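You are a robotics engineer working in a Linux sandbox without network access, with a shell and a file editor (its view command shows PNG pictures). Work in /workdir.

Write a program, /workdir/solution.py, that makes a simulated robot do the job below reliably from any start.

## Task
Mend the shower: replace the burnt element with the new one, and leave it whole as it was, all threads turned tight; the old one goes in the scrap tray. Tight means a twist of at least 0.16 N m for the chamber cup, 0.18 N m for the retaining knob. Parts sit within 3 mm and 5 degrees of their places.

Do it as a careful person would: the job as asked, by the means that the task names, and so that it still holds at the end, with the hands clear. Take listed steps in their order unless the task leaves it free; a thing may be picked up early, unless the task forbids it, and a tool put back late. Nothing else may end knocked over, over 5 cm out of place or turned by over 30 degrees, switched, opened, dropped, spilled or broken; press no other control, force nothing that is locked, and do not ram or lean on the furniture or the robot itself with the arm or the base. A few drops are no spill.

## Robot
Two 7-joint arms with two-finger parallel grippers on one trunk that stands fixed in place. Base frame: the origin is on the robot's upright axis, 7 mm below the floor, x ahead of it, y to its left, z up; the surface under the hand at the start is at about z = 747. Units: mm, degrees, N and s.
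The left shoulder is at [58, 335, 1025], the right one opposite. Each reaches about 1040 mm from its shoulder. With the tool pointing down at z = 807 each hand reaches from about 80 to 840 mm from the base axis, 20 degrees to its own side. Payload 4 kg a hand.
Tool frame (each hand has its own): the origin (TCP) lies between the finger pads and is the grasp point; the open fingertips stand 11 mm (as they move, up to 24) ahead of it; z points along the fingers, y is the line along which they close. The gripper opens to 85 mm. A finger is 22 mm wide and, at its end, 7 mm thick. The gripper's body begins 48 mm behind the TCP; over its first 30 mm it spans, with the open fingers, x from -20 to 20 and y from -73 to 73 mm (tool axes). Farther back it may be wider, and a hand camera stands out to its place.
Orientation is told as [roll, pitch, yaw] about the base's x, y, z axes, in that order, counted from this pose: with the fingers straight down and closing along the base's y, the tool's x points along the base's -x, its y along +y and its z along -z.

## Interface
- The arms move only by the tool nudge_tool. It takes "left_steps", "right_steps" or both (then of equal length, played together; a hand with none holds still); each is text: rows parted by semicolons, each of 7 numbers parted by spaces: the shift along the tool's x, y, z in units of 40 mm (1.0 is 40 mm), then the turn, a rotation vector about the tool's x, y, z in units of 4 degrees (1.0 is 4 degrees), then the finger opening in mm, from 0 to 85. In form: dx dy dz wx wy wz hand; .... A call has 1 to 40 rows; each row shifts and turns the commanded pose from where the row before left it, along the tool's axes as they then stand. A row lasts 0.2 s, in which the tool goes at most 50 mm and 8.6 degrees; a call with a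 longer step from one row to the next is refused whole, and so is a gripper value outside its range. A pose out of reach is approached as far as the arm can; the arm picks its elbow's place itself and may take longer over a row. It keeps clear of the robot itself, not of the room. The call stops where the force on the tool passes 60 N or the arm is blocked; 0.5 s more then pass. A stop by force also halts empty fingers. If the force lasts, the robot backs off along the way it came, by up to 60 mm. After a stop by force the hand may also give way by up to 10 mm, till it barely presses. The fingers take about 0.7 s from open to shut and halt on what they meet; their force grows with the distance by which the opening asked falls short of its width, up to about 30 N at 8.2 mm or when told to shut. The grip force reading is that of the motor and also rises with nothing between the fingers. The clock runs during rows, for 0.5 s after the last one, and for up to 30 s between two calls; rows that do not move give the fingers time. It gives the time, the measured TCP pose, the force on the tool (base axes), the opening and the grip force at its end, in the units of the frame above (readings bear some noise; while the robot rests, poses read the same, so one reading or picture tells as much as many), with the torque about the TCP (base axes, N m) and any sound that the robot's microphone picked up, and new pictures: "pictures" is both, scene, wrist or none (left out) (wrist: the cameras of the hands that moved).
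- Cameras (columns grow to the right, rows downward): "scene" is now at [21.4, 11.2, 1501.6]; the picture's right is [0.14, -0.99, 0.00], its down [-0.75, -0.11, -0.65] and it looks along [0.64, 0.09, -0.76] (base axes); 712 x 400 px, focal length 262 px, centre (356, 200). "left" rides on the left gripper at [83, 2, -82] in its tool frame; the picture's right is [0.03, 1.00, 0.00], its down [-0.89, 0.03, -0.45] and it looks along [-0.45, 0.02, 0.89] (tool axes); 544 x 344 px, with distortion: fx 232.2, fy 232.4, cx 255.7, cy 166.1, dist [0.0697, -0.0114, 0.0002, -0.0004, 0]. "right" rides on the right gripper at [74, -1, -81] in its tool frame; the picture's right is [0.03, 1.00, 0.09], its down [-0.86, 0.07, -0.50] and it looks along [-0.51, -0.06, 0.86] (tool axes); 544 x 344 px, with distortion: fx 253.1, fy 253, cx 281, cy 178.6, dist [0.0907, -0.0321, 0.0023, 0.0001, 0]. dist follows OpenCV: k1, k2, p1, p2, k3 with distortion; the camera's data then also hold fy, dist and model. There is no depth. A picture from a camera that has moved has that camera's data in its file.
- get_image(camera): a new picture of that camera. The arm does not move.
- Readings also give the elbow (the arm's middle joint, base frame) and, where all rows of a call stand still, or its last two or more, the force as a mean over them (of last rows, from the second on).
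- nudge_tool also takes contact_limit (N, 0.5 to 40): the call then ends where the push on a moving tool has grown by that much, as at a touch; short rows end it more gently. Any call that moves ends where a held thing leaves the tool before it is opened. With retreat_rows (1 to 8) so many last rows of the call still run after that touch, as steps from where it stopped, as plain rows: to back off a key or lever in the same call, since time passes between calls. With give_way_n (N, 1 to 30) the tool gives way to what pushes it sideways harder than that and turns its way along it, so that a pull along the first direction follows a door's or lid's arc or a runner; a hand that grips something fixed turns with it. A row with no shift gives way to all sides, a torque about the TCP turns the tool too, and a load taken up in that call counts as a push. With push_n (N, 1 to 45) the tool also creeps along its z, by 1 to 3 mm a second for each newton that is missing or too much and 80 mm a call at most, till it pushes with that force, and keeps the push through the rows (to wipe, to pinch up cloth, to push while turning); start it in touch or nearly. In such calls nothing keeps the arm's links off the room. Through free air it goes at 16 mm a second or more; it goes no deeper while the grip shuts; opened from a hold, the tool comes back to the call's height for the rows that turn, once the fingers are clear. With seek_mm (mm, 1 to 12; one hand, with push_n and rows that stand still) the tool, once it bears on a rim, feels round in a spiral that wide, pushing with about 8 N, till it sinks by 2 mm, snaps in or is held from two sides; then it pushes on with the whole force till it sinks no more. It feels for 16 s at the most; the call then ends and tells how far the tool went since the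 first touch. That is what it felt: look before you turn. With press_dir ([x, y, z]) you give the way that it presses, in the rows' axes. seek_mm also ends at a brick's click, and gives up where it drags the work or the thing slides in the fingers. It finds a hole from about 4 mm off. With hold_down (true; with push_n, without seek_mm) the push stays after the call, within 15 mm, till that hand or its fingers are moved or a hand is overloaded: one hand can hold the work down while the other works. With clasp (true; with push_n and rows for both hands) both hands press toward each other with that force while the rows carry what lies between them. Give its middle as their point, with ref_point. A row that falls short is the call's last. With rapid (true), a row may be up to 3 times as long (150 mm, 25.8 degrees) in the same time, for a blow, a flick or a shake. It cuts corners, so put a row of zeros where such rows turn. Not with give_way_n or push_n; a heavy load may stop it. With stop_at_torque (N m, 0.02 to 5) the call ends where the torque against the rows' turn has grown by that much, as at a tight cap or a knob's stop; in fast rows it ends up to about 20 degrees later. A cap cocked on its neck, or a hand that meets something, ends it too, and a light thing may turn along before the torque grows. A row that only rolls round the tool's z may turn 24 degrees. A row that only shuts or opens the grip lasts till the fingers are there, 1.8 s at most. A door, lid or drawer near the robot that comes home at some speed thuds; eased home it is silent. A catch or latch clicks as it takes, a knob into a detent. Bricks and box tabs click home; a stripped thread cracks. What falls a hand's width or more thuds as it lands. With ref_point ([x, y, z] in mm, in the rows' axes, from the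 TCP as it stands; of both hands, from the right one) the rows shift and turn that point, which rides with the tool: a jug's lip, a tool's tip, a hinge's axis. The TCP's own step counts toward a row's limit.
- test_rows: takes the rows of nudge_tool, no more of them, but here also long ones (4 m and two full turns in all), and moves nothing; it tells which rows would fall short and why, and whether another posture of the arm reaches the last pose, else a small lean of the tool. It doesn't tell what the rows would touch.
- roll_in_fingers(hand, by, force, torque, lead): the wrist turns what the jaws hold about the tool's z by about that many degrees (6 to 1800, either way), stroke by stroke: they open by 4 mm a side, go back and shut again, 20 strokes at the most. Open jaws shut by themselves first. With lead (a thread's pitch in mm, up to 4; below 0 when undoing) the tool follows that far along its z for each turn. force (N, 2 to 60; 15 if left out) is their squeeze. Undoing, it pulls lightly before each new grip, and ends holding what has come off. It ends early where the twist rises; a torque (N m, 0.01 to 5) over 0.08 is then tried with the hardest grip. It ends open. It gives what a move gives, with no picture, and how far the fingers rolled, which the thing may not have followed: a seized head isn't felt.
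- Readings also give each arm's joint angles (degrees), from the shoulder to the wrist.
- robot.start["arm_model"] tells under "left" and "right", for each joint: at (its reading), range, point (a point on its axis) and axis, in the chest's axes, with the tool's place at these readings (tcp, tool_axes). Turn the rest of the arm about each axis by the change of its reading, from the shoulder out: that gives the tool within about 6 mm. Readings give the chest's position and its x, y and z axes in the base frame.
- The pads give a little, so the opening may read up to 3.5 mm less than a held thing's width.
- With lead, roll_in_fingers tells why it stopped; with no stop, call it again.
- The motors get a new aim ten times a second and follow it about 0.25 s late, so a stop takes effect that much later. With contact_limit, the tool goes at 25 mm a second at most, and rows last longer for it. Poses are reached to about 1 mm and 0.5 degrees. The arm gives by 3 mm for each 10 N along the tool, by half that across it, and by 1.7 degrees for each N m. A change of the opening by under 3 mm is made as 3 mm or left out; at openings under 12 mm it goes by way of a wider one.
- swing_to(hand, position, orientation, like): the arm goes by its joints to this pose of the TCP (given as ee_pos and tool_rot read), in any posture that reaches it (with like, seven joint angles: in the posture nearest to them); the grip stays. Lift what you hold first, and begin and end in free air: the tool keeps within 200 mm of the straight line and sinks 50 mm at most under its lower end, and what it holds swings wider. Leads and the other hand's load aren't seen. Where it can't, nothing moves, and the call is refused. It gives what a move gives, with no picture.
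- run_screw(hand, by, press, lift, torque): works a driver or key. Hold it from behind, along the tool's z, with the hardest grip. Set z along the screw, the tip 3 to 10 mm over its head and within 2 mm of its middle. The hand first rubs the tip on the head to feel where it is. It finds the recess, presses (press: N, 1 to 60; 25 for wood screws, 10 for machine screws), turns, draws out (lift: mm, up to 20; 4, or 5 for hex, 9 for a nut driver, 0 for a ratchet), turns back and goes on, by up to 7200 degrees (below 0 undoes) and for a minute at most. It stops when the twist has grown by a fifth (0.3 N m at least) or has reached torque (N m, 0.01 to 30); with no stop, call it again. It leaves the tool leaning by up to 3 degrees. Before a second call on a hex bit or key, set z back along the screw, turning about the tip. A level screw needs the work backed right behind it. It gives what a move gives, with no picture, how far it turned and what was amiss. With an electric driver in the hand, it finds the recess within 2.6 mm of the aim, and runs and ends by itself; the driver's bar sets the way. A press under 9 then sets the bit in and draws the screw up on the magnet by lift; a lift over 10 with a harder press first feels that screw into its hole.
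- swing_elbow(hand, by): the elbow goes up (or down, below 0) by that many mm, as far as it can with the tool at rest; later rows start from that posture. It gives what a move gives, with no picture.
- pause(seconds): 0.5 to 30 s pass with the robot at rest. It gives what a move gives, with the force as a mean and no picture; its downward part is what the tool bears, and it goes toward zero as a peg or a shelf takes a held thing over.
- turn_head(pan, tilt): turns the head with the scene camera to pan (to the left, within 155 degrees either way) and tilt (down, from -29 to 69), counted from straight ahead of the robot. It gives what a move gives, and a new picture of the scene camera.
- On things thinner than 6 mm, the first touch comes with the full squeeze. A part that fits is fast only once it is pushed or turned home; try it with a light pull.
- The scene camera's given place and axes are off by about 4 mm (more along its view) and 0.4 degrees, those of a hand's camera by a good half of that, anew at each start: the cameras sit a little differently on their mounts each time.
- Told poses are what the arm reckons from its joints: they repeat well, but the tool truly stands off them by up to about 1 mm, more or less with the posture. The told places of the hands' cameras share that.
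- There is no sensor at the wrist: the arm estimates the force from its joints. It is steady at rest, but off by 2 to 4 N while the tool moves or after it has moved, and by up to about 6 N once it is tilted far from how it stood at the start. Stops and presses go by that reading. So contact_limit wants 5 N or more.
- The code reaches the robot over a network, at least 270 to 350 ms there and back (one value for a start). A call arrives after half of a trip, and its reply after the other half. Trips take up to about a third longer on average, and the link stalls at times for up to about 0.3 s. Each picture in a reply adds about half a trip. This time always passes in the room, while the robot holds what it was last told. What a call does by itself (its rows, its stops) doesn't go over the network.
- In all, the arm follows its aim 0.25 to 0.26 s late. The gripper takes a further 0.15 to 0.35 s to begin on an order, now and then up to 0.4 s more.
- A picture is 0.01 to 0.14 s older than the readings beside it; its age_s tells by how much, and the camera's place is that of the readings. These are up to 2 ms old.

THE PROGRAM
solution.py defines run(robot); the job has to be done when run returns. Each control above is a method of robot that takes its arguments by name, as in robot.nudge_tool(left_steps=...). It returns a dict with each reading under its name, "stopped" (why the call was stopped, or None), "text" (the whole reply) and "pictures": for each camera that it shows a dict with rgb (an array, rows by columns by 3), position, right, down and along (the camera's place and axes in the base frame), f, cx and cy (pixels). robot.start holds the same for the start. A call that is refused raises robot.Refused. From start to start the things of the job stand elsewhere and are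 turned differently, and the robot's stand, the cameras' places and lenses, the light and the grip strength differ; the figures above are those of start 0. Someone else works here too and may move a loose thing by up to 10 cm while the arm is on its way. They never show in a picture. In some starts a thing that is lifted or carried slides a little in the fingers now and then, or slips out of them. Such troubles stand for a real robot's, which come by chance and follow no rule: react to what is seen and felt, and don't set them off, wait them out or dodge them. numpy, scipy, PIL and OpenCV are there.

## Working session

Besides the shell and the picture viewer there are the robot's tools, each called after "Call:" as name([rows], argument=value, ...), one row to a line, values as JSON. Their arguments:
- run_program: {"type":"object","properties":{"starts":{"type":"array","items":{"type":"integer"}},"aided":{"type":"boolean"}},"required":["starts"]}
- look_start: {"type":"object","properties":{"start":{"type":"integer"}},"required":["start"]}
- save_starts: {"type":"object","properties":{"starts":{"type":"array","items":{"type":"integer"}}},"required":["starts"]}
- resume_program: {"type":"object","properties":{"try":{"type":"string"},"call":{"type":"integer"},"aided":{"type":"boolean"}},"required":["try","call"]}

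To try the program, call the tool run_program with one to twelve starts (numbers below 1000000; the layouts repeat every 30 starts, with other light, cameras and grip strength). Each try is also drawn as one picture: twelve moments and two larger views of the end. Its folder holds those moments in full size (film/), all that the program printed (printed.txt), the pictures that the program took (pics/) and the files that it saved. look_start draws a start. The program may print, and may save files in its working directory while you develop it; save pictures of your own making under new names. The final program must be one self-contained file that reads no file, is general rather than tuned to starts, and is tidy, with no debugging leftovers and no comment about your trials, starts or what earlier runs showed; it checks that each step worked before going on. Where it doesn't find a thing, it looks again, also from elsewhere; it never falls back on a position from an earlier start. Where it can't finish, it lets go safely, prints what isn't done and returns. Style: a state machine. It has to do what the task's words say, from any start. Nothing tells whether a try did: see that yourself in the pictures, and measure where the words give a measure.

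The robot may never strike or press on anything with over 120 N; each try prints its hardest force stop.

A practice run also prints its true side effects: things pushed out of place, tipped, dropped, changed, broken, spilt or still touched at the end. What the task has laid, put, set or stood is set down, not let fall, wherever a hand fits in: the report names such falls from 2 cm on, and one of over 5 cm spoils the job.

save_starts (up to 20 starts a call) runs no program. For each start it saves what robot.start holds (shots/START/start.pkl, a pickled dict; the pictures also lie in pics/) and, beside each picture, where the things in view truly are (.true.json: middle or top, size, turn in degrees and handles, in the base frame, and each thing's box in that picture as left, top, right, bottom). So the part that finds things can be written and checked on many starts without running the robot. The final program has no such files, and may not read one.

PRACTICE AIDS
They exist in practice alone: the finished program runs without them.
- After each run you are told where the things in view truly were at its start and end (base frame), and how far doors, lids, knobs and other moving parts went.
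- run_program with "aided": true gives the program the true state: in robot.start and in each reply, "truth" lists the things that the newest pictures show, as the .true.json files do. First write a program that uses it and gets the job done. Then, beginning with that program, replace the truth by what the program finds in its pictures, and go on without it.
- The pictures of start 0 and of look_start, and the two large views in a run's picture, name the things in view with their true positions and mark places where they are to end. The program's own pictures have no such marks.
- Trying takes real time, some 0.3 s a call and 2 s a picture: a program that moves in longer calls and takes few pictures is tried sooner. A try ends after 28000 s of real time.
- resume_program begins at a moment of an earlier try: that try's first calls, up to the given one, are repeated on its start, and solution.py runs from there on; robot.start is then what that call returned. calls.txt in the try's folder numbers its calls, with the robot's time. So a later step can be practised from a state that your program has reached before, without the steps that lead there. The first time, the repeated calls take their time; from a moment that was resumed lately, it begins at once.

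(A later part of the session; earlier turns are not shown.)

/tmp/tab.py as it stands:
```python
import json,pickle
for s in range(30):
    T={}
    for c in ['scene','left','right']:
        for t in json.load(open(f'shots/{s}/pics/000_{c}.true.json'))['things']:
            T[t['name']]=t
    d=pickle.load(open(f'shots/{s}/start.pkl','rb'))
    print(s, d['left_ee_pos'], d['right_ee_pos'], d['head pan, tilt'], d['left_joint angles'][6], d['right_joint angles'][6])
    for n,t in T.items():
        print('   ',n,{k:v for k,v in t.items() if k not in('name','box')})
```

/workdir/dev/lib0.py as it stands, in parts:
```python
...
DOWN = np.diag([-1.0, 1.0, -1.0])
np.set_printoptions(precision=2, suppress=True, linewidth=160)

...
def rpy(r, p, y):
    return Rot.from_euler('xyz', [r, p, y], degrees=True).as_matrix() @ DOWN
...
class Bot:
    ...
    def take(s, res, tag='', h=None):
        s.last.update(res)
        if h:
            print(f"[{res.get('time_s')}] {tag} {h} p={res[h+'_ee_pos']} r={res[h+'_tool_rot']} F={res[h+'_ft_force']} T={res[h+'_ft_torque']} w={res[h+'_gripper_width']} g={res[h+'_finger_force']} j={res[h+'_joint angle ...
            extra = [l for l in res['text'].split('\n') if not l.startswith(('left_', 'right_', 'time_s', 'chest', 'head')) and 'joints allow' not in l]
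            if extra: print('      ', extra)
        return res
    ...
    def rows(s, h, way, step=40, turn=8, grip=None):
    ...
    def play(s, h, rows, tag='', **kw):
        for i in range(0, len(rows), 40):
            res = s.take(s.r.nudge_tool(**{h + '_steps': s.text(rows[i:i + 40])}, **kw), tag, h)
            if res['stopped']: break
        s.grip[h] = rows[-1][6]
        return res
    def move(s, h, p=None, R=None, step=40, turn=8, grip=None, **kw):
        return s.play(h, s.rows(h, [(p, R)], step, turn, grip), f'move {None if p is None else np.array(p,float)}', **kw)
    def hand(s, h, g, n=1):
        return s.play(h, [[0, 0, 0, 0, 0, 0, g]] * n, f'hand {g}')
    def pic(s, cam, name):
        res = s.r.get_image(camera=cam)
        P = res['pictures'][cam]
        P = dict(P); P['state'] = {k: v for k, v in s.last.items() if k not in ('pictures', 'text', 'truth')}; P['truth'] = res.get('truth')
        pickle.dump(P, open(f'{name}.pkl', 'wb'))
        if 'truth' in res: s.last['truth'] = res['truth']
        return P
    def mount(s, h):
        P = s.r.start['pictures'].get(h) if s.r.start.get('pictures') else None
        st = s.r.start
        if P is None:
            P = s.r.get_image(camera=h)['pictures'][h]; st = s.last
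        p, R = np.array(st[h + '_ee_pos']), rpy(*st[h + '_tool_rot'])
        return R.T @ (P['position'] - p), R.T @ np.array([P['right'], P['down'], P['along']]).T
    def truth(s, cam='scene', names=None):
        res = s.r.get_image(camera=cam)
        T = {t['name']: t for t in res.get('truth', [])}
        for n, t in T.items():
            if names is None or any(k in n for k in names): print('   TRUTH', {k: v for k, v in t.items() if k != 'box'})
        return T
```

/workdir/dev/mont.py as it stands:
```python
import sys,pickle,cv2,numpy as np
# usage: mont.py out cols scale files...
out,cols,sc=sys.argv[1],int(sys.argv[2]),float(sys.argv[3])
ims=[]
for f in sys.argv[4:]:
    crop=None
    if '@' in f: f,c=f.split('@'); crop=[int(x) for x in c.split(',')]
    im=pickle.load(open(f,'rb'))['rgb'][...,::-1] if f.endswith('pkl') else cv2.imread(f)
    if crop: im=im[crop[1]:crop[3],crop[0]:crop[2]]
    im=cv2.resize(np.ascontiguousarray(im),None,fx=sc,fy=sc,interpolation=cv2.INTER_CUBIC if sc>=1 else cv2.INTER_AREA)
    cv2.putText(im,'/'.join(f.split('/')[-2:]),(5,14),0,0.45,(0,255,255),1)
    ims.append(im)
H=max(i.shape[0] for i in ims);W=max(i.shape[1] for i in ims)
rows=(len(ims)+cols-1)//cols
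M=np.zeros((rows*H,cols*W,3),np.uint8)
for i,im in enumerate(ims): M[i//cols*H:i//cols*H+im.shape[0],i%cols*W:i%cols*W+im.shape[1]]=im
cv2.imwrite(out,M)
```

Call:
run_program(starts=[0], aided=true)

```text
start 0: the program ran to its end; ended at 100 s after 18 calls; force stops 0; side effects: shower knob is still touched; picture: runs/004_start0/film.png
truly, at the start (base frame, mm): spray plate middle [660.0, 42.0, 859.0], turned -94.0 degrees; new element middle [614.0, -224.0, 772.0], turned -106.0 degrees; retaining knob middle [660.0, 42.0, 894.0], turned -94.0 degrees; scrap tray top [782.0, 273.0, 762.0], turned 49.0 degrees; clamped shower body middle [682.0, 40.0, 798.0], turned -94.0 degrees
truly, at the end (base frame, mm): spray plate middle [661.0, 41.0, 870.0], turned -95.0 degrees; new element middle [614.0, -224.0, 772.0], turned -106.0 degrees; retaining knob middle [661.0, 41.0, 905.0], turned -95.0 degrees; scrap tray top [782.0, 273.0, 762.0], turned 49.0 degrees; clamped shower body middle [682.0, 40.0, 798.0], turned -94.0 degrees; shower work board middle [801.0, 40.0, 752.0], turned -97.0 degrees; scrap tray middle [782.0, 273.0, 769.0], turned 49.0 degrees; shower leaflet middle [965.0, 21.0, 888.0], turned -97.0 degrees
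one
[7.2] move [660.  42. 905.] left p=[660.1, 42.8, 904.2] r=[0.0, -0.1, 0.1] F=[-2.4, 1.3, 0.3] T=[-0.14, -0.38, 0.34] w=60.5 g=0.1 j=[15.0, 61.4, -38.6, 39.2, 33.3, 86.4, 141.7] stop=None
[8.9] hand 0 left p=[659.9, 42.1, 904.5] r=[-0.1, -0.1, 0.1] F=[-0.1, -2.7, 1.7] T=[0.05, -0.17, 0.31] w=32.8 g=30.1 j=[14.9, 61.3, -38.7, 39.3, 33.3, 86.3, 141.7] stop=None
   TRUTH {'name': 'retaining knob', 'centre': [660.0, 42.0, 894.0], 'size': [33.0, 33.0, 29.0], 'yaw': -94.0, 'tilt': 0, 'foot_top_z': [880.0, 909.0]}
[22.4] roll left p=[661.4, 42.2, 906.1] r=[-0.2, 0.0, -179.9] F=[-2.1, 0.9, 1.3] T=[-0.17, -0.67, 0.02] w=48.8 g=0.0 j=[23.6, 57.8, -6.8, 38.8, 5.9, 83.7, -27.9] stop=None
       ['fingers rolled: -180.0', 'strokes: 2']
{'stopped': None, 'time_s': 22.4, 'fingers rolled': -180.0, 'strokes': 2, 'pictures': {}}
   TRUTH {'name': 'retaining knob', 'centre': [660.0, 42.0, 896.0], 'size': [33.0, 33.0, 29.0], 'yaw': 86.0, 'tilt': 0, 'foot_top_z': [881.0, 910.0]}
[48.4] roll left p=[661.1, 42.1, 907.9] r=[-0.3, -0.2, -179.8] F=[-1.3, 0.2, 2.2] T=[0.08, -0.37, 0.07] w=48.8 g=0.1 j=[24.3, 57.9, -4.5, 38.1, 4.1, 84.5, -27.3] stop=None
       ['fingers rolled: -180.0', 'strokes: 3']
{'stopped': None, 'time_s': 48.4, 'fingers rolled': -180.0, 'strokes': 3, 'pictures': {}}
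   TRUTH {'name': 'retaining knob', 'centre': [660.0, 42.0, 897.0], 'size': [33.0, 33.0, 29.0], 'yaw': -94.0, 'tilt': 0, 'foot_top_z': [883.0, 912.0]}
[75.0] roll left p=[660.3, 42.2, 910.0] r=[-0.3, -0.5, -179.7] F=[-2.5, -1.2, 2.0] T=[0.18, -0.45, 0.3] w=48.8 g=0.1 j=[24.7, 57.8, -3.0, 37.8, 2.6, 85.0, -26.8] stop=None
       ['fingers rolled: -180.0', 'strokes: 3']
{'stopped': None, 'time_s': 75.0, 'fingers rolled': -180.0, 'strokes': 3, 'pictures': {}}
   TRUTH {'name': 'retaining knob', 'centre': [660.0, 42.0, 899.0], 'size': [33.0, 33.0, 29.0], 'yaw': 85.0, 'tilt': 0, 'foot_top_z': [885.0, 913.0]}
[98.8] roll left p=[661.3, 41.8, 915.2] r=[0.1, -0.7, -179.7] F=[-0.8, 1.3, -1.0] T=[-0.18, -0.14, -0.04] w=32.8 g=29.4 j=[24.7, 58.1, -2.2, 36.1, 1.5, 86.4, -26.3] stop=it has come off its thread and is still held
       ['fingers rolled: -180.0', 'strokes: 3', 'stopped: it has come off its thread and is still held']
{'stopped': 'it has come off its thread and is still held', 'time_s': 98.8, 'fingers rolled': -180.0, 'strokes': 3, 'pictures': {}}
   TRUTH {'name': 'retaining knob', 'centre': [661.0, 41.0, 905.0], 'size': [33.0, 33.0, 29.0], 'yaw': -95.0, 'tilt': 0, 'foot_top_z': [890.0, 919.0]}
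```

Call:
save_starts(starts=[30,31,36,60,66,39,69])

```text
shots/30: start.pkl, pics/000_scene.true.json, pics/000_right.true.json, pics/000_left.true.json
shots/31: start.pkl, pics/000_scene.true.json, pics/000_right.true.json, pics/000_left.true.json
shots/36: start.pkl, pics/000_scene.true.json, pics/000_right.true.json, pics/000_left.true.json
shots/60: start.pkl, pics/000_scene.true.json, pics/000_right.true.json, pics/000_left.true.json
shots/66: start.pkl, pics/000_scene.true.json, pics/000_right.true.json, pics/000_left.true.json
shots/39: start.pkl, pics/000_scene.true.json, pics/000_right.true.json, pics/000_left.true.json
shots/69: start.pkl, pics/000_scene.true.json, pics/000_right.true.json, pics/000_left.true.json
```

```bash
cd /workdir && R=runs/004_start0; python3 dev/mont.py pics/m.png 2 1.5 $R/k1.pkl $R/k1r.pkl $R/k2.pkl $R/k2r.pkl; cat $R/calls.txt | cut -c1-150; sed -i 's/range(30)/[0,30,60,1,31,6,36,66,9,39,69]/' /tmp/tab.py; python3 /tmp/tab.py | grep -v "body\|plate"
```

```text
1 2.5 s nudge_tool
2 5.1 s nudge_tool
3 5.5 s get_image
4 7.2 s nudge_tool
5 8.9 s nudge_tool
6 9.2 s get_image
7 9.7 s get_image
8 10.2 s get_image
9 22.4 s roll_in_fingers
10 22.7 s get_image
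11 48.4 s roll_in_fingers
12 48.7 s get_image
13 75.0 s roll_in_fingers
14 75.4 s get_image
15 98.8 s roll_in_fingers
16 99.2 s get_image
17 99.6 s get_image
18 100.1 s get_image
0 [421.0, 185.7, 1106.4] [440.8, -130.6, 1119.0] [8.2, 49.6] 144.9 144.2
    new element {'centre': [614.0, -224.0, 772.0], 'size': [30.0, 30.0, 47.0], 'yaw': -106.0, 'tilt': 86, 'foot_top_z': [752.0, 792.0]}
    retaining knob {'centre': [660.0, 42.0, 894.0], 'size': [33.0, 33.0, 29.0], 'yaw': -94.0, 'tilt': 0, 'foot_top_z': [880.0, 909.0]}
    scrap tray {'top': [782.0, 273.0, 762.0], 'size': [120.0, 87.0], 'yaw': 49.0}
30 [424.5, 176.5, 1105.7] [439.7, -134.4, 1108.8] [3.0, 47.9] 150.8 144.0
    new element {'centre': [614.0, -224.0, 772.0], 'size': [30.0, 30.0, 47.0], 'yaw': -106.0, 'tilt': 86, 'foot_top_z': [752.0, 792.0]}
    retaining knob {'centre': [660.0, 42.0, 894.0], 'size': [33.0, 33.0, 29.0], 'yaw': -94.0, 'tilt': 0, 'foot_top_z': [880.0, 909.0]}
    scrap tray {'top': [782.0, 273.0, 762.0], 'size': [120.0, 87.0], 'yaw': 49.0}
60 [401.1, 224.1, 1156.9] [430.0, -164.6, 1088.8] [14.8, 52.4] 159.0 144.1
    new element {'centre': [614.0, -224.0, 772.0], 'size': [30.0, 30.0, 47.0], 'yaw': -106.0, 'tilt': 86, 'foot_top_z': [752.0, 792.0]}
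    retaining knob {'centre': [660.0, 42.0, 894.0], 'size': [33.0, 33.0, 29.0], 'yaw': -94.0, 'tilt': 0, 'foot_top_z': [880.0, 909.0]}
    scrap tray {'top': [782.0, 272.0, 762.0], 'size': [120.0, 87.0], 'yaw': 49.0}
1 [426.7, 170.6, 1128.4] [396.5, -233.0, 1167.6] [-13.6, 35.8] 151.3 138.3
    new element {'centre': [642.0, -158.0, 760.0], 'size': [31.0, 31.0, 50.0], 'yaw': -162.0, 'tilt': 86, 'foot_top_z': [739.0, 781.0]}
    retaining knob {'centre': [681.0, -55.0, 889.0], 'size': [35.0, 35.0, 30.0], 'yaw': -110.0, 'tilt': 0, 'foot_top_z': [874.0, 904.0]}
    scrap tray {'top': [803.0, 196.0, 750.0], 'size': [121.0, 88.0], 'yaw': 70.0}
31 [346.3, 147.4, 1167.9] [413.1, -201.9, 1141.5] [0.5, 46.0] 147.0 144.7
    new element {'centre': [642.0, -158.0, 760.0], 'size': [31.0, 31.0, 50.0], 'yaw': -162.0, 'tilt': 86, 'foot_top_z': [739.0, 781.0]}
    retaining knob {'centre': [681.0, -54.0, 889.0], 'size': [35.0, 35.0, 30.0], 'yaw': -110.0, 'tilt': 0, 'foot_top_z': [874.0, 904.0]}
    scrap tray {'top': [803.0, 196.0, 750.0], 'size': [121.0, 88.0], 'yaw': 70.0}
6 [443.6, 120.7, 1096.7] [476.3, -262.7, 1086.1] [-21.0, 44.5] 142.7 143.2
    new element {'centre': [575.0, -214.0, 753.0], 'size': [28.0, 28.0, 44.0], 'yaw': -170.0, 'tilt': 86, 'foot_top_z': [734.0, 772.0]}
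    retaining knob {'centre': [694.0, -49.0, 879.0], 'size': [31.0, 31.0, 27.0], 'yaw': -67.0, 'tilt': 0, 'foot_top_z': [865.0, 892.0]}
    scrap tray {'top': [765.0, 205.0, 756.0], 'size': [122.0, 91.0], 'yaw': 58.0}
36 [340.1, 160.9, 1172.1] [419.7, -188.0, 1133.4] [6.9, 50.7] 148.1 149.1
    new element {'centre': [575.0, -214.0, 753.0], 'size': [28.0, 28.0, 44.0], 'yaw': -170.0, 'tilt': 86, 'foot_top_z': [734.0, 772.0]}
    retaining knob {'centre': [694.0, -49.0, 879.0], 'size': [31.0, 31.0, 27.0], 'yaw': -67.0, 'tilt': 0, 'foot_top_z': [865.0, 892.0]}
    scrap tray {'top': [765.0, 205.0, 756.0], 'size': [122.0, 91.0], 'yaw': 58.0}
66 [429.2, 164.2, 1150.8] [424.6, -176.2, 1111.6] [0.3, 47.8] 149.9 149.7
    new element {'centre': [575.0, -214.0, 753.0], 'size': [28.0, 28.0, 44.0], 'yaw': -170.0, 'tilt': 86, 'foot_top_z': [734.0, 772.0]}
    retaining knob {'centre': [694.0, -49.0, 879.0], 'size': [31.0, 31.0, 27.0], 'yaw': -67.0, 'tilt': 0, 'foot_top_z': [865.0, 892.0]}
    scrap tray {'top': [765.0, 205.0, 756.0], 'size': [122.0, 91.0], 'yaw': 58.0}
9 [496.7, 221.4, 1060.8] [396.6, -233.1, 1122.4] [17.4, 57.2] 149.3 140.6
    new element {'centre': [484.0, -208.0, 744.0], 'size': [29.0, 29.0, 45.0], 'yaw': 166.0, 'tilt': 86, 'foot_top_z': [723.0, 766.0]}
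    retaining knob {'centre': [636.0, -46.0, 873.0], 'size': [32.0, 32.0, 28.0], 'yaw': -76.0, 'tilt': 0, 'foot_top_z': [859.0, 887.0]}
    scrap tray {'centre': [706.0, 186.0, 753.0], 'size': [130.0, 95.0, 21.0], 'yaw': 85.0, 'tilt': 0, 'foot_top_z': [743.0, 763.0]}
39 [427.4, 170.6, 1098.9] [405.8, -216.8, 1108.0] [-8.0, 50.8] 144.9 154.8
    new element {'centre': [484.0, -208.0, 744.0], 'size': [29.0, 29.0, 45.0], 'yaw': 166.0, 'tilt': 86, 'foot_top_z': [723.0, 766.0]}
    retaining knob {'centre': [636.0, -45.0, 873.0], 'size': [32.0, 32.0, 28.0], 'yaw': -76.0, 'tilt': 0, 'foot_top_z': [859.0, 887.0]}
    scrap tray {'centre': [706.0, 186.0, 753.0], 'size': [130.0, 95.0, 21.0], 'yaw': 85.0, 'tilt': 0, 'foot_top_z': [743.0, 763.0]}
69 [432.4, 154.6, 1107.4] [410.7, -207.4, 1154.8] [5.2, 53.3] 149.0 149.8
    new element {'centre': [484.0, -208.0, 744.0], 'size': [29.0, 29.0, 45.0], 'yaw': 166.0, 'tilt': 86, 'foot_top_z': [723.0, 766.0]}
    retaining knob {'centre': [636.0, -46.0, 873.0], 'size': [32.0, 32.0, 28.0], 'yaw': -76.0, 'tilt': 0, 'foot_top_z': [859.0, 887.0]}
    scrap tray {'top': [706.0, 186.0, 746.0], 'size': [122.0, 87.0], 'yaw': 85.0}
```

View /workdir/pics/m.png

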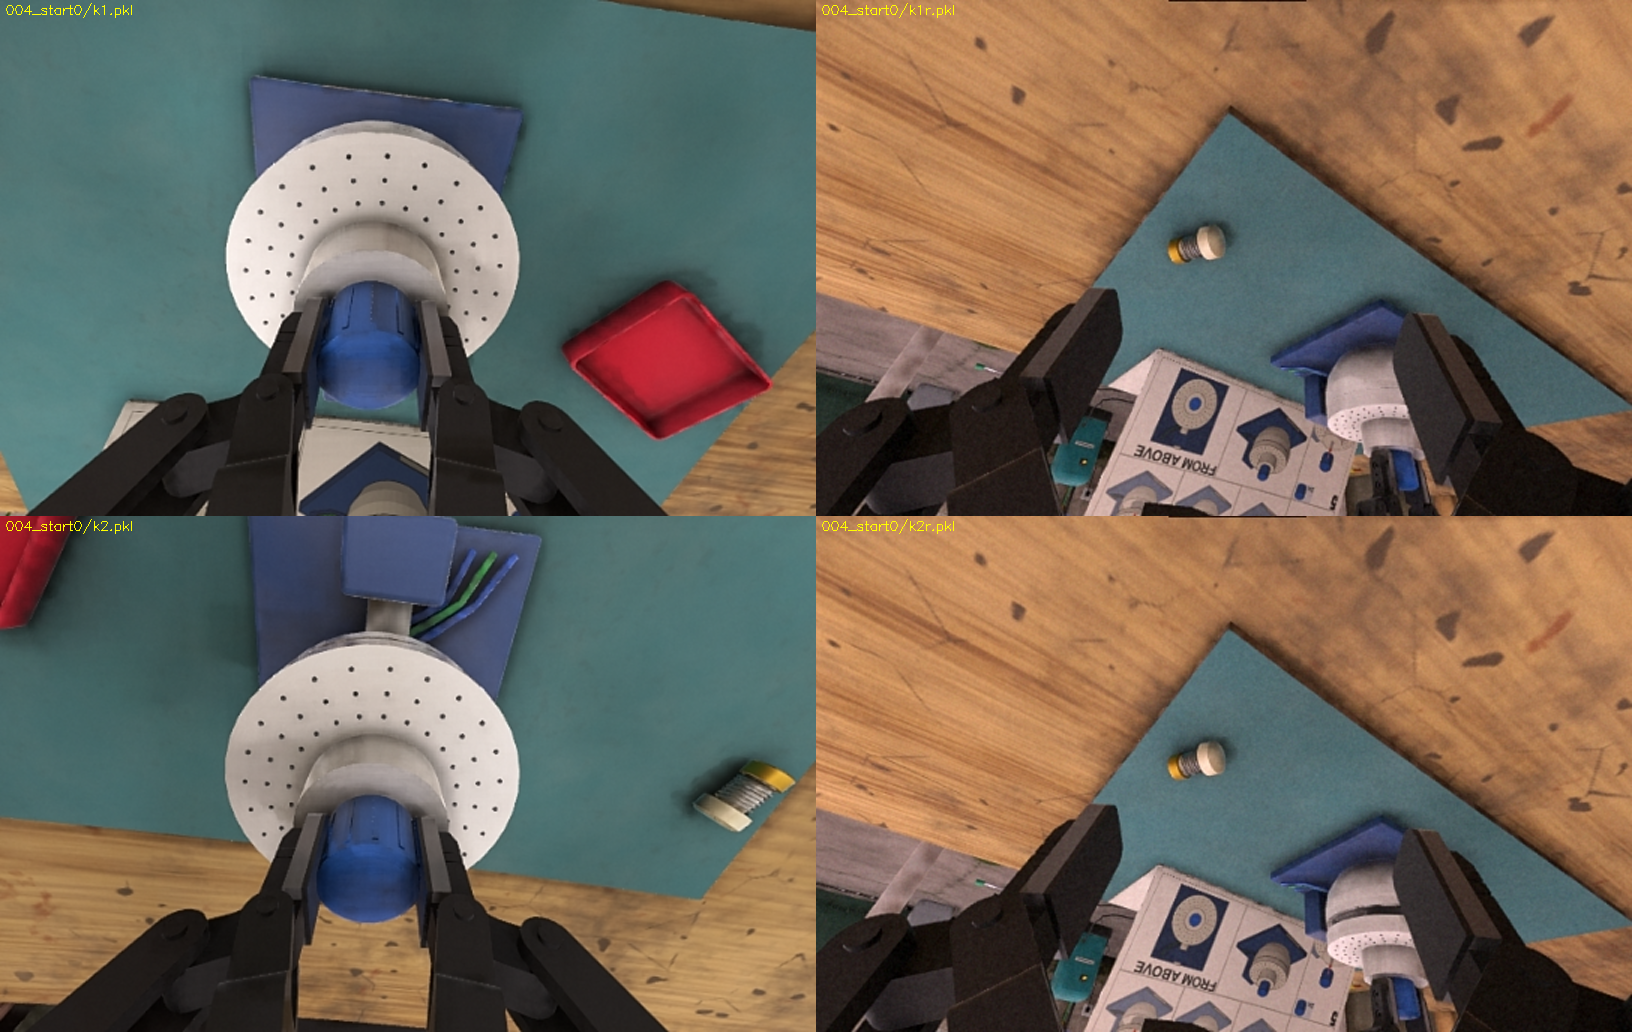

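```bash
cd /workdir && cat >> dev/lib0.py <<'E'
    def look(s, h, target, R, dist, name, up=0.2):
        if not hasattr(s, 'mt'): s.mt = {}
        if h not in s.mt: s.mt[h] = s.mount(h)
        c, C = s.mt[h]
        d = C[:, 2] - up * C[:, 1]; d /= np.linalg.norm(d)
        s.move(h, np.array(target) - R @ (c + d * dist), R)
        return s.pic(h, name)
E
cat > dev/e3.py <<'E'

def run(robot):
    b = Bot(robot)
    h = 'left'
    b.take(robot.pause(seconds=1), 'pause', h)
    b.move(h, [661, 42, 965], step=10)
    b.take(robot.pause(seconds=1), 'pause', h)
    b.look('right', [660, 42, 870], rpy(0,-55,30), 260, 'u0')
    b.truth('right')
    b.move(h, [560, 200, 965], step=20)
    b.pic(h, 'u1')
    b.look('right', [660, 42, 830], rpy(0,-20,30), 200, 'u2')
    b.truth('right')
    b.look('right', [660, 42, 840], rpy(0,-20,30), 140, 'u3')
    b.look('right', [660, 42, 840], rpy(0,-45,30), 170, 'u4')
    b.move('right', [540, -60, 900], rpy(0,-55,50))
    b.move(h, [560, 200, 1010], step=20)
    b.look('right', [560, 200, 920], rpy(0,-75,70), 260, 'u5')
    b.truth('right')
E
cat dev/lib0.py dev/e3.py > solution.py
```

```text
(no output)
```

Call:
resume_program(try="004_start0", call=15, aided=true)

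```text
start 0: the program ran to its end; ended at 130 s after 21 calls; force stops 0; side effects: shower knob is still touched; picture: runs/006_start0/film.png
truly, at the start (base frame, mm): spray plate middle [660.0, 42.0, 859.0], turned -94.0 degrees; new element middle [614.0, -224.0, 772.0], turned -106.0 degrees; retaining knob middle [660.0, 42.0, 894.0], turned -94.0 degrees; scrap tray top [782.0, 273.0, 762.0], turned 49.0 degrees; clamped shower body middle [682.0, 40.0, 798.0], turned -94.0 degrees
truly, at the end (base frame, mm): spray plate middle [560.0, 200.0, 964.0], turned -95.0 degrees; chamber cup middle [560.0, 200.0, 967.0], turned -95.0 degrees; retaining knob middle [560.0, 200.0, 999.0], turned -95.0 degrees; burnt element middle [660.0, 42.0, 846.0], turned -94.0 degrees; clamped shower body middle [682.0, 40.0, 798.0], turned -94.0 degrees; scrap tray middle [782.0, 273.0, 769.0], turned 49.0 degrees; shower work board middle [801.0, 40.0, 752.0], turned -97.0 degrees
: 'shower work board', 'centre': [801.0, 40.0, 752.0], 'size': [663.0, 539.0, 11.0], 'yaw': -97.0, 'tilt': 0, 'foot_top_z': [747.0, 758.0]}
   TRUTH {'name': 'shower leaflet', 'centre': [965.0, 21.0, 888.0], 'size': [413.0, 189.0, 261.0], 'yaw': -97.0, 'tilt': 0, 'foot_top_z': [758.0, 1019.0]}
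[119.9] move [661.39  57.51 895.71] right p=[661.6, 56.4, 895.6] r=[-0.1, -19.9, 29.7] F=[-0.5, -0.5, 0.3] T=[0.04, -0.17, 0.0] w=85.1 g=0.2 j=[18.9, 53.2, -33.4, 61.6, 35.9, 53.9, 156.4] stop=None
[122.8] move [615.82  33.8  907.29] right p=[615.7, 34.0, 908.0] r=[0.1, -45.1, 30.1] F=[0.2, 0.1, 0.5] T=[0.02, -0.17, -0.06] w=85.1 g=0.0 j=[49.9, 36.6, 22.7, 105.2, 58.1, -10.1, 111.9] stop=None
[125.2] move [540. -60. 900.] right p=[540.1, -60.1, 900.2] r=[-0.3, -54.9, 50.2] F=[-0.1, 0.3, 0.7] T=[-0.1, -0.04, -0.21] w=85.1 g=0.1 j=[40.4, 37.2, 37.2, 130.0, 55.9, -58.6, 146.6] stop=None
[126.7] move [ 560.  200. 1010.] left p=[560.0, 199.8, 1009.7] r=[0.1, -0.8, -179.7] F=[0.6, 1.8, -0.2] T=[-0.08, -0.01, 0.15] w=32.8 g=30.4 j=[12.6, 30.6, -3.0, 71.9, 1.3, 78.2, -15.7] stop=None
[128.5] move [484.9   57.24 950.51] right p=[484.8, 57.7, 951.2] r=[0.1, -75.1, 69.8] F=[-0.3, 0.0, 1.3] T=[-0.14, -0.25, -0.32] w=85.1 g=0.0 j=[38.5, 44.3, 28.2, 128.1, 54.3, -84.0, 159.2] stop=None
   TRUTH {'name': 'spray plate', 'centre': [560.0, 200.0, 964.0], 'size': [128.0, 128.0, 41.0], 'yaw': -95.0, 'tilt': 0, 'foot_top_z': [943.0, 985.0]}
   TRUTH {'name': 'new element', 'centre': [614.0, -224.0, 772.0], 'size': [30.0, 30.0, 47.0], 'yaw': -106.0, 'tilt': 86, 'foot_top_z': [752.0, 792.0]}
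   TRUTH {'name': 'chamber cup', 'centre': [560.0, 200.0, 967.0], 'size': [51.0, 51.0, 81.0], 'yaw': -95.0, 'tilt': 0, 'foot_top_z': [927.0, 1008.0]}
   TRUTH {'name': 'retaining knob', 'centre': [560.0, 200.0, 999.0], 'size': [33.0, 33.0, 29.0], 'yaw': -95.0, 'tilt': 0, 'foot_top_z': [985.0, 1013.0]}
   TRUTH {'name': 'burnt element', 'centre': [660.0, 42.0, 846.0], 'size': [30.0, 30.0, 47.0], 'yaw': -94.0, 'tilt': 0, 'foot_top_z': [822.0, 869.0]}
   TRUTH {'name': 'scrap tray', 'centre': [782.0, 273.0, 769.0], 'size': [128.0, 95.0, 21.0], 'yaw': 49.0, 'tilt': 0, 'foot_top_z': [758.0, 779.0]}
   TRUTH {'name': 'clamped shower body', 'centre': [682.0, 40.0, 798.0], 'size': [154.0, 187.0, 80.0], 'yaw': -94.0, 'tilt': 0, 'foot_top_z': [758.0, 838.0]}
   TRUTH {'name': 'shower work board', 'centre': [801.0, 40.0, 752.0], 'size': [663.0, 539.0, 11.0], 'yaw': -97.0, 'tilt': 0, 'foot_top_z': [747.0, 758.0]}
```

```bash
cd /workdir && R=runs/006_start0; python3 dev/mont.py pics/m.png 3 1.25 $R/u?.pkl; head -4 $R/printed.txt | cut -c1-200
```

```text
[100.7] pause left p=[661.5, 41.8, 915.0] r=[0.1, -0.7, -179.7] F=[-0.8, 1.3, -1.2] T=[-0.19, -0.15, -0.04] w=32.8 g=30.0 j=[24.7, 58.1, -2.2, 36.1, 1.5, 86.4, -26.3] stop=None
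[102.7] move [661.  42. 965.] left p=[660.6, 41.9, 965.8] r=[0.0, -0.7, -179.7] F=[-3.1, 0.1, -0.5] T=[-0.03, -0.61, 0.28] w=32.8 g=30.0 j=[24.9, 58.0, -2.0, 27.1, 1.3, 95.6, -26.1] stop=None
[104.6] pause left p=[660.6, 42.0, 965.7] r=[0.1, -0.7, -179.7] F=[-3.6, -0.1, 0.3] T=[0.01, -0.69, 0.27] w=32.8 g=29.7 j=[24.9, 58.0, -2.0, 27.2, 1.3, 95.5, -26.1] stop=None
[109.8] move [528.09  -9.05 953.34] right p=[528.7, -9.5, 952.3] r=[0.0, -54.7, 29.9] F=[-0.4, 0.0, 0.8] T=[-0.1, -0.27, -0.02] w=85.1 g=0.0 j=[72.3, 29.2, 46.4, 129.6, 24.7, -29.5, 141.1] stop=None
```

View /workdir/pics/m.png

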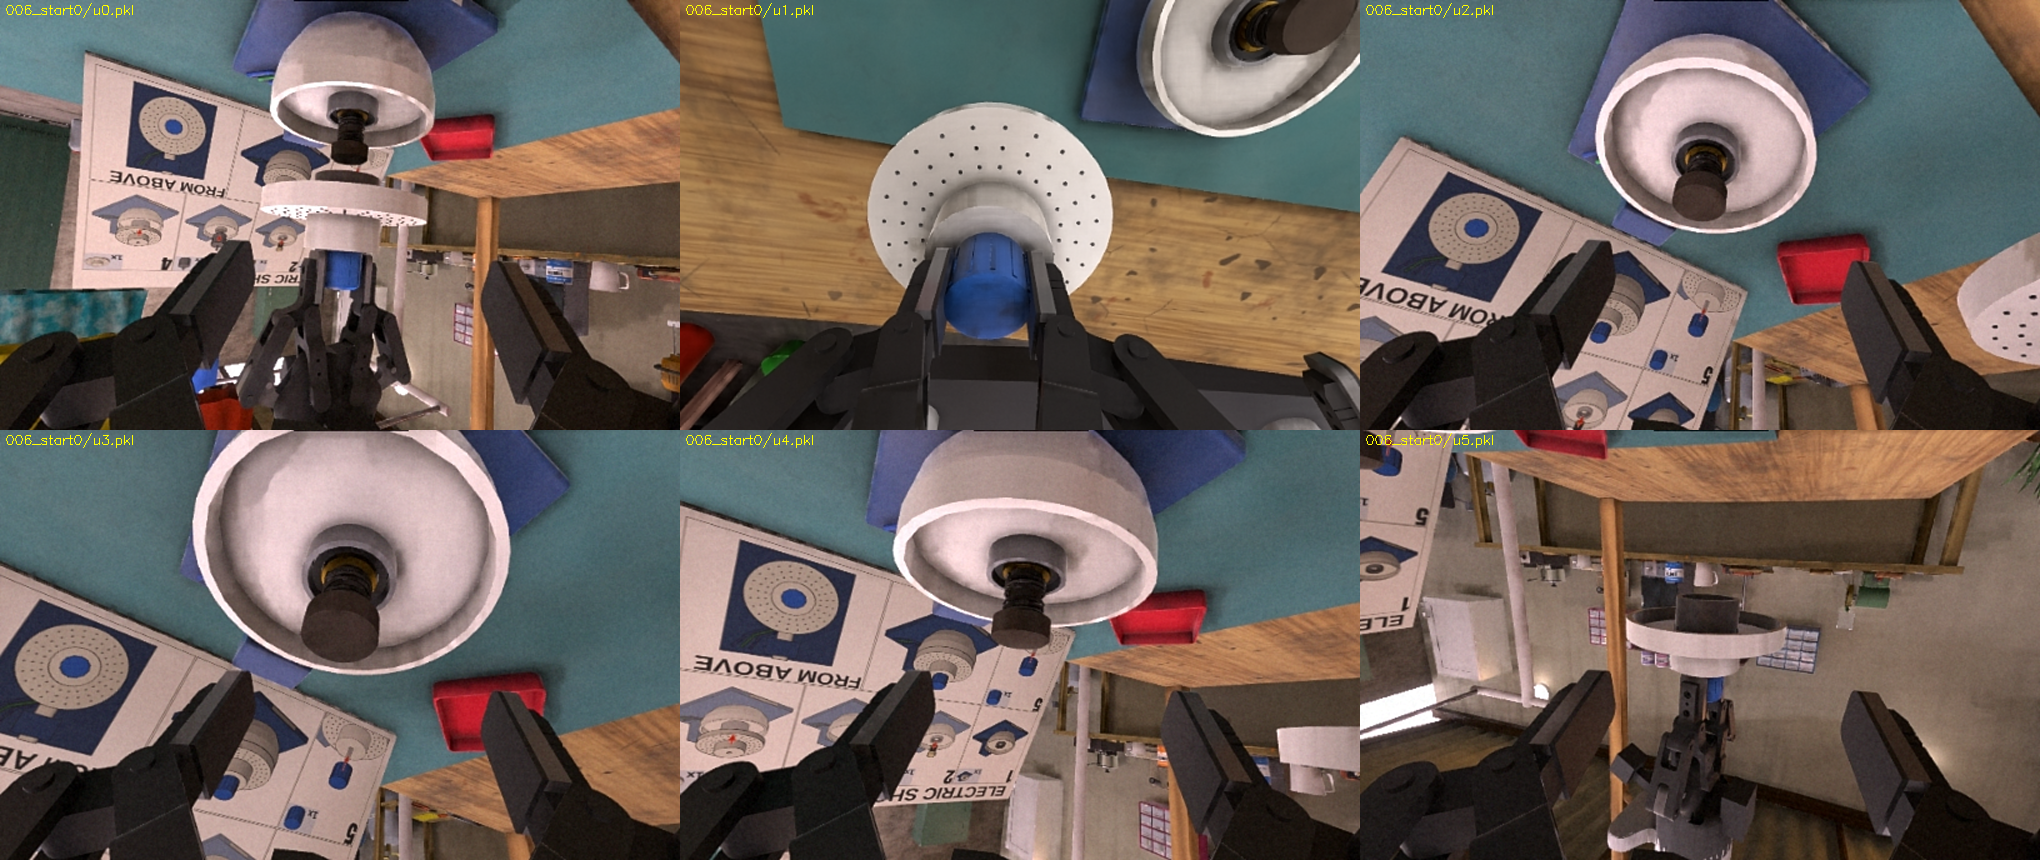

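```bash
cd /workdir && cat > dev/e4.py <<'E'

def run(robot):
    b = Bot(robot)
    T = {t['name']: t for t in robot.start['truth']}
    k = T['retaining knob']; x, y, _ = k['centre']; top = k['foot_top_z'][1]
    h = 'left' if y > 0 else 'right'
    o = 'left' if h == 'right' else 'right'
    rl = b.rows('left', [([330, 400, 1000], rpy(0, 0, 0))], step=12); rr = b.rows('right', [([330, -400, 1000], rpy(0, 0, 0))], step=12)
    b.move('left', [330, 400, 1000]); b.move('right', [330, -400, 1000])
    b.take(robot.turn_head(pan=0, tilt=50))
    b.pic('scene', 's0')
    for i, yaw in enumerate([-270, -180, -90, 0]):
        if i == 0:
            b.move(h, [x-80, y, top+60], rpy(0, 0, -135))
        b.move(h, [x, y, top + 30], rpy(0, 0, yaw))
        b.pic(h, f'c{i}')
    b.move(h, [x, y, top - 4], rpy(0, 0, 0), step=15, grip=55)
    b.hand(h, 0)
    b.pic(h, 'g0')
    for i in range(6):
        b.play(h, [[0, 0, 0, 0, 0, 0.5, 0]] * 1 + [[0] * 7] * 3, 'tight') if False else None
    b.hand(h, 50)
    b.move(h, [x, y, top - 4], rpy(0, 0, -120))
    b.hand(h, 0)
    for i in range(4):
        b.play(h, [[0, 0, 0, 0, 0, -1, 0]] * 2 + [[0] * 7] * 3, 'undo')
    b.play(h, [[0, 0, -0.002, 0, 0, -2, 0]] * 10 + [[0] * 7] * 3, 'undo')
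    T2 = b.truth('scene', ['xx'])
    print('RESULT', h, {n: (T2[n]['yaw'] - T[n]['yaw']) % 360 for n in ('retaining knob', 'spray plate') if n in T2})
E
cat dev/lib0.py dev/e4.py > solution.py; sed -i 's/^            print(f"\[{res/            if VERBOSE: print(f"[{res/; s/^DOWN = /VERBOSE = True\nDOWN = /' dev/lib0.py; python3 - <<'E'
s=open('/workdir/dev/lib0.py').read()
s=s.replace("np.set_printoptions(","_log = open('log.txt', 'w')\nsay = print\ndef print(*a):\n    say(*a, file=_log, flush=True)\nnp.set_printoptions(")
open('/workdir/dev/lib0.py','w').write(s)
E
sed -i "s/print('RESULT'/say('RESULT'/" dev/e4.py; cat dev/lib0.py dev/e4.py > solution.py
```

```text
(no output)
```

Call:
run_program(starts=[1,2,3,4,5,6,7,8,9,10,11,30], aided=true)

```text
start 1: the program ran to its end; ended at 40 s after 25 calls; force stops 0; side effects: none; picture: runs/007_start1/film.png
truly, at the start (base frame, mm): spray plate middle [681.0, -55.0, 852.0], turned -110.0 degrees; new element middle [642.0, -158.0, 760.0], turned -162.0 degrees; retaining knob middle [681.0, -55.0, 889.0], turned -110.0 degrees; scrap tray top [803.0, 196.0, 750.0], turned 70.0 degrees
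truly, at the end (base frame, mm): spray plate middle [681.0, -55.0, 852.0], turned -110.0 degrees; new element middle [642.0, -158.0, 760.0], turned -162.0 degrees; retaining knob middle [681.0, -55.0, 889.0], turned -110.0 degrees; scrap tray top [803.0, 196.0, 750.0], turned 70.0 degrees; clamped shower body middle [702.0, -62.0, 788.0], turned -110.0 degrees; shower work board middle [839.0, -51.0, 740.0], turned -92.0 degrees; scrap tray middle [803.0, 196.0, 757.0], turned 70.0 degrees; shower leaflet middle [1001.0, -58.0, 878.0], turned -92.0 degrees
RESULT right {'retaining knob': 0.0, 'spray plate': 0.0}

start 2: the program ran to its end; ended at 40 s after 25 calls; force stops 0; side effects: none; picture: runs/007_start2/film.png
truly, at the start (base frame, mm): spray plate middle [623.0, 41.0, 851.0], turned -104.0 degrees; new element middle [595.0, -211.0, 765.0], turned -62.0 degrees; retaining knob middle [623.0, 41.0, 885.0], turned -104.0 degrees; scrap tray top [737.0, 239.0, 755.0], turned 84.0 degrees
truly, at the end (base frame, mm): spray plate middle [623.0, 41.0, 851.0], turned -104.0 degrees; new element middle [595.0, -211.0, 765.0], turned -62.0 degrees; retaining knob middle [623.0, 41.0, 885.0], turned -104.0 degrees; scrap tray top [737.0, 239.0, 755.0], turned 84.0 degrees; clamped shower body middle [644.0, 35.0, 791.0], turned -104.0 degrees; shower work board middle [772.0, 32.0, 746.0], turned -86.0 degrees; scrap tray middle [737.0, 239.0, 762.0], turned 84.0 degrees; shower leaflet middle [931.0, 43.0, 882.0], turned -86.0 degrees
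RESULT left {'retaining knob': 0.0, 'spray plate': 0.0}

start 3: the program ran to its end; ended at 50 s after 25 calls; force stops 0; side effects: shower knob is still touched; picture: runs/007_start3/film.png
truly, at the start (base frame, mm): spray plate middle [640.0, -8.0, 857.0], turned -96.0 degrees; new element middle [537.0, -261.0, 763.0], turned -122.0 degrees; retaining knob middle [640.0, -8.0, 893.0], turned -96.0 degrees; scrap tray top [755.0, 203.0, 757.0], turned 57.0 degrees
truly, at the end (base frame, mm): spray plate middle [640.0, -8.0, 858.0], turned 16.0 degrees; new element middle [537.0, -261.0, 763.0], turned -122.0 degrees; retaining knob middle [640.0, -8.0, 894.0], turned 16.0 degrees; scrap tray top [755.0, 203.0, 757.0], turned 57.0 degrees; clamped shower body middle [662.0, -10.0, 794.0], turned -96.0 degrees; shower work board middle [779.0, -24.0, 747.0], turned -88.0 degrees; scrap tray middle [755.0, 203.0, 764.0], turned 57.0 degrees; shower leaflet middle [936.0, -18.0, 881.0], turned -88.0 degrees
RESULT right {'retaining knob': 112.0, 'spray plate': 112.0}

start 4: the program ran to its end; ended at 51 s after 25 calls; force stops 0; side effects: shower knob is still touched; picture: runs/007_start4/film.png
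truly, at the start (base frame, mm): spray plate middle [649.0, -61.0, 845.0], turned -94.0 degrees; new element middle [593.0, -166.0, 762.0], turned -102.0 degrees; retaining knob middle [649.0, -61.0, 878.0], turned -94.0 degrees; scrap tray top [775.0, 147.0, 753.0], turned 91.0 degrees; clamped shower body middle [669.0, -63.0, 787.0], turned -94.0 degrees
truly, at the end (base frame, mm): spray plate middle [649.0, -62.0, 846.0], turned 23.0 degrees; new element middle [593.0, -166.0, 762.0], turned -102.0 degrees; retaining knob middle [649.0, -61.0, 879.0], turned 1.0 degrees; scrap tray top [775.0, 147.0, 753.0], turned 91.0 degrees; clamped shower body middle [670.0, -63.0, 787.0], turned -94.0 degrees; shower work board middle [795.0, -69.0, 743.0], turned -92.0 degrees; scrap tray middle [775.0, 147.0, 760.0], turned 91.0 degrees; shower leaflet middle [954.0, -74.0, 872.0], turned -92.0 degrees
RESULT right {'retaining knob': 95.0, 'spray plate': 117.0}

start 5: the program ran to its end; ended at 51 s after 25 calls; force stops 0; side effects: shower knob is still touched; picture: runs/007_start5/film.png
truly, at the start (base frame, mm): spray plate middle [665.0, -74.0, 834.0], turned -84.0 degrees; new element middle [629.0, -207.0, 754.0], turned 154.0 degrees; retaining knob middle [665.0, -74.0, 866.0], turned -84.0 degrees; scrap tray top [767.0, 182.0, 746.0], turned -19.0 degrees; clamped shower body middle [684.0, -71.0, 779.0], turned -84.0 degrees
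truly, at the end (base frame, mm): spray plate middle [665.0, -74.0, 834.0], turned -83.0 degrees; new element middle [629.0, -207.0, 754.0], turned 154.0 degrees; retaining knob middle [665.0, -74.0, 866.0], turned 24.0 degrees; scrap tray top [767.0, 182.0, 746.0], turned -19.0 degrees; clamped shower body middle [684.0, -71.0, 779.0], turned -84.0 degrees; shower work board middle [800.0, -55.0, 737.0], turned -94.0 degrees; shower leaflet middle [962.0, -67.0, 865.0], turned -94.0 degrees; scrap tray middle [767.0, 182.0, 753.0], turned -19.0 degrees
RESULT right {'retaining knob': 108.0, 'spray plate': 1.0}

start 6: the program ran to its end; ended at 51 s after 25 calls; force stops 0; side effects: shower knob is still touched; picture: runs/007_start6/film.png
truly, at the start (base frame, mm): spray plate middle [694.0, -49.0, 846.0], turned -67.0 degrees; new element middle [575.0, -214.0, 753.0], turned -170.0 degrees; retaining knob middle [694.0, -49.0, 879.0], turned -67.0 degrees; scrap tray top [765.0, 205.0, 756.0], turned 58.0 degrees; clamped shower body middle [712.0, -41.0, 789.0], turned -67.0 degrees
truly, at the end (base frame, mm): spray plate middle [694.0, -49.0, 847.0], turned 45.0 degrees; new element middle [575.0, -214.0, 753.0], turned -170.0 degrees; retaining knob middle [694.0, -49.0, 879.0], turned 45.0 degrees; scrap tray top [765.0, 205.0, 756.0], turned 58.0 degrees; clamped shower body middle [712.0, -41.0, 789.0], turned -67.0 degrees; shower work board middle [843.0, -22.0, 746.0], turned -83.0 degrees; scrap tray middle [765.0, 205.0, 762.0], turned 58.0 degrees; shower leaflet middle [1010.0, -2.0, 875.0], turned -83.0 degrees
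RESULT right {'retaining knob': 112.0, 'spray plate': 112.0}

start 7: the program ran to its end; ended at 40 s after 25 calls; force stops 0; side effects: none; picture: runs/007_start7/film.png
truly, at the start (base frame, mm): spray plate middle [666.0, -18.0, 853.0], turned -78.0 degrees; new element middle [525.0, -170.0, 757.0], turned 162.0 degrees; retaining knob middle [666.0, -18.0, 887.0], turned -78.0 degrees; scrap tray top [735.0, 222.0, 759.0], turned 180.0 degrees
truly, at the end (base frame, mm): spray plate middle [666.0, -18.0, 853.0], turned -78.0 degrees; new element middle [525.0, -170.0, 757.0], turned 162.0 degrees; retaining knob middle [666.0, -18.0, 887.0], turned -78.0 degrees; scrap tray top [735.0, 222.0, 759.0], turned 180.0 degrees; clamped shower body middle [687.0, -13.0, 794.0], turned -78.0 degrees; shower work board middle [787.0, -16.0, 749.0], turned -87.0 degrees; scrap tray middle [735.0, 222.0, 766.0], turned 180.0 degrees; shower leaflet middle [944.0, -7.0, 879.0], turned -87.0 degrees
RESULT right {'retaining knob': 0.0, 'spray plate': 0.0}

start 8: the program ran to its end; ended at 53 s after 25 calls; force stops 0; side effects: shower knob is still touched; picture: runs/007_start8/film.png
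truly, at the start (base frame, mm): spray plate middle [674.0, 50.0, 846.0], turned -108.0 degrees; new element middle [597.0, -125.0, 756.0], turned -114.0 degrees; retaining knob middle [674.0, 50.0, 883.0], turned -108.0 degrees; scrap tray top [785.0, 286.0, 746.0], turned -7.0 degrees
truly, at the end (base frame, mm): spray plate middle [674.0, 50.0, 847.0], turned 4.0 degrees; new element middle [597.0, -125.0, 756.0], turned -114.0 degrees; retaining knob middle [674.0, 50.0, 884.0], turned 4.0 degrees; scrap tray top [785.0, 286.0, 746.0], turned -7.0 degrees; clamped shower body middle [695.0, 43.0, 783.0], turned -108.0 degrees; shower work board middle [821.0, 58.0, 736.0], turned -89.0 degrees; scrap tray middle [785.0, 286.0, 753.0], turned -7.0 degrees; shower leaflet middle [985.0, 59.0, 867.0], turned -89.0 degrees
RESULT left {'retaining knob': 112.0, 'spray plate': 112.0}

start 9: the program ran to its end; ended at 50 s after 25 calls; force stops 0; side effects: shower knob is still touched; picture: runs/007_start9/film.png
truly, at the start (base frame, mm): spray plate middle [636.0, -46.0, 839.0], turned -76.0 degrees; new element middle [484.0, -208.0, 744.0], turned 166.0 degrees; retaining knob middle [636.0, -46.0, 873.0], turned -76.0 degrees; scrap tray top [706.0, 186.0, 746.0], turned 85.0 degrees; scrap tray middle [706.0, 186.0, 753.0], turned 85.0 degrees; clamped shower body middle [656.0, -41.0, 781.0], turned -76.0 degrees
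truly, at the end (base frame, mm): spray plate middle [636.0, -46.0, 840.0], turned 36.0 degrees; new element middle [484.0, -208.0, 744.0], turned 166.0 degrees; retaining knob middle [636.0, -46.0, 874.0], turned 36.0 degrees; scrap tray top [706.0, 186.0, 746.0], turned 85.0 degrees; clamped shower body middle [656.0, -41.0, 781.0], turned -76.0 degrees; shower work board middle [770.0, -51.0, 737.0], turned -87.0 degrees; scrap tray middle [706.0, 186.0, 753.0], turned 85.0 degrees; shower leaflet middle [934.0, -42.0, 869.0], turned -87.0 degrees
RESULT right {'retaining knob': 112.0, 'spray plate': 112.0}

start 10: the program ran to its end; ended at 53 s after 25 calls; force stops 0; side effects: shower knob is still touched; picture: runs/007_start10/film.png
truly, at the start (base frame, mm): spray plate middle [642.0, -81.0, 853.0], turned -70.0 degrees; new element middle [598.0, -318.0, 773.0], turned -169.0 degrees; retaining knob middle [642.0, -81.0, 885.0], turned -70.0 degrees; scrap tray top [764.0, 147.0, 764.0], turned 34.0 degrees; clamped shower body middle [661.0, -74.0, 797.0], turned -70.0 degrees
truly, at the end (base frame, mm): spray plate middle [642.0, -81.0, 854.0], turned 42.0 degrees; new element middle [598.0, -318.0, 773.0], turned -169.0 degrees; retaining knob middle [642.0, -81.0, 886.0], turned 42.0 degrees; scrap tray top [764.0, 147.0, 764.0], turned 34.0 degrees; clamped shower body middle [661.0, -74.0, 797.0], turned -70.0 degrees; shower work board middle [804.0, -81.0, 754.0], turned -89.0 degrees; scrap tray middle [764.0, 147.0, 770.0], turned 34.0 degrees; shower leaflet middle [959.0, -79.0, 890.0], turned -89.0 degrees
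RESULT right {'retaining knob': 112.0, 'spray plate': 112.0}

start 11: the program ran to its end; ended at 55 s after 25 calls; force stops 0; side effects: shower knob is still touched; picture: runs/007_start11/film.png
truly, at the start (base frame, mm): spray plate middle [656.0, -22.0, 846.0], turned -83.0 degrees; new element middle [664.0, -204.0, 762.0], turned -154.0 degrees; retaining knob middle [656.0, -22.0, 879.0], turned -83.0 degrees; scrap tray top [788.0, 213.0, 752.0], turned 95.0 degrees
truly, at the end (base frame, mm): spray plate middle [656.0, -22.0, 847.0], turned 27.0 degrees; new element middle [664.0, -204.0, 762.0], turned -154.0 degrees; retaining knob middle [656.0, -22.0, 880.0], turned 28.0 degrees; scrap tray top [788.0, 213.0, 752.0], turned 95.0 degrees; clamped shower body middle [677.0, -19.0, 787.0], turned -83.0 degrees; shower work board middle [812.0, -30.0, 742.0], turned -92.0 degrees; scrap tray middle [788.0, 213.0, 759.0], turned 95.0 degrees; shower leaflet middle [980.0, -35.0, 874.0], turned -92.0 degrees
RESULT right {'retaining knob': 111.0, 'spray plate': 110.0}

start 30: the program ran to its end; ended at 53 s after 25 calls; force stops 0; side effects: shower knob is still touched; picture: runs/007_start30/film.png
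truly, at the start (base frame, mm): spray plate middle [660.0, 42.0, 859.0], turned -94.0 degrees; new element middle [614.0, -224.0, 772.0], turned -106.0 degrees; retaining knob middle [660.0, 42.0, 894.0], turned -94.0 degrees; scrap tray top [782.0, 273.0, 762.0], turned 49.0 degrees; clamped shower body middle [682.0, 40.0, 798.0], turned -94.0 degrees
truly, at the end (base frame, mm): spray plate middle [660.0, 42.0, 860.0], turned 17.0 degrees; new element middle [614.0, -224.0, 772.0], turned -106.0 degrees; retaining knob middle [660.0, 42.0, 895.0], turned 17.0 degrees; scrap tray top [782.0, 273.0, 762.0], turned 49.0 degrees; clamped shower body middle [682.0, 40.0, 798.0], turned -94.0 degrees; shower work board middle [801.0, 40.0, 752.0], turned -97.0 degrees; scrap tray middle [782.0, 273.0, 769.0], turned 49.0 degrees; shower leaflet middle [965.0, 21.0, 888.0], turned -97.0 degrees
RESULT left {'retaining knob': 111.0, 'spray plate': 111.0}
```

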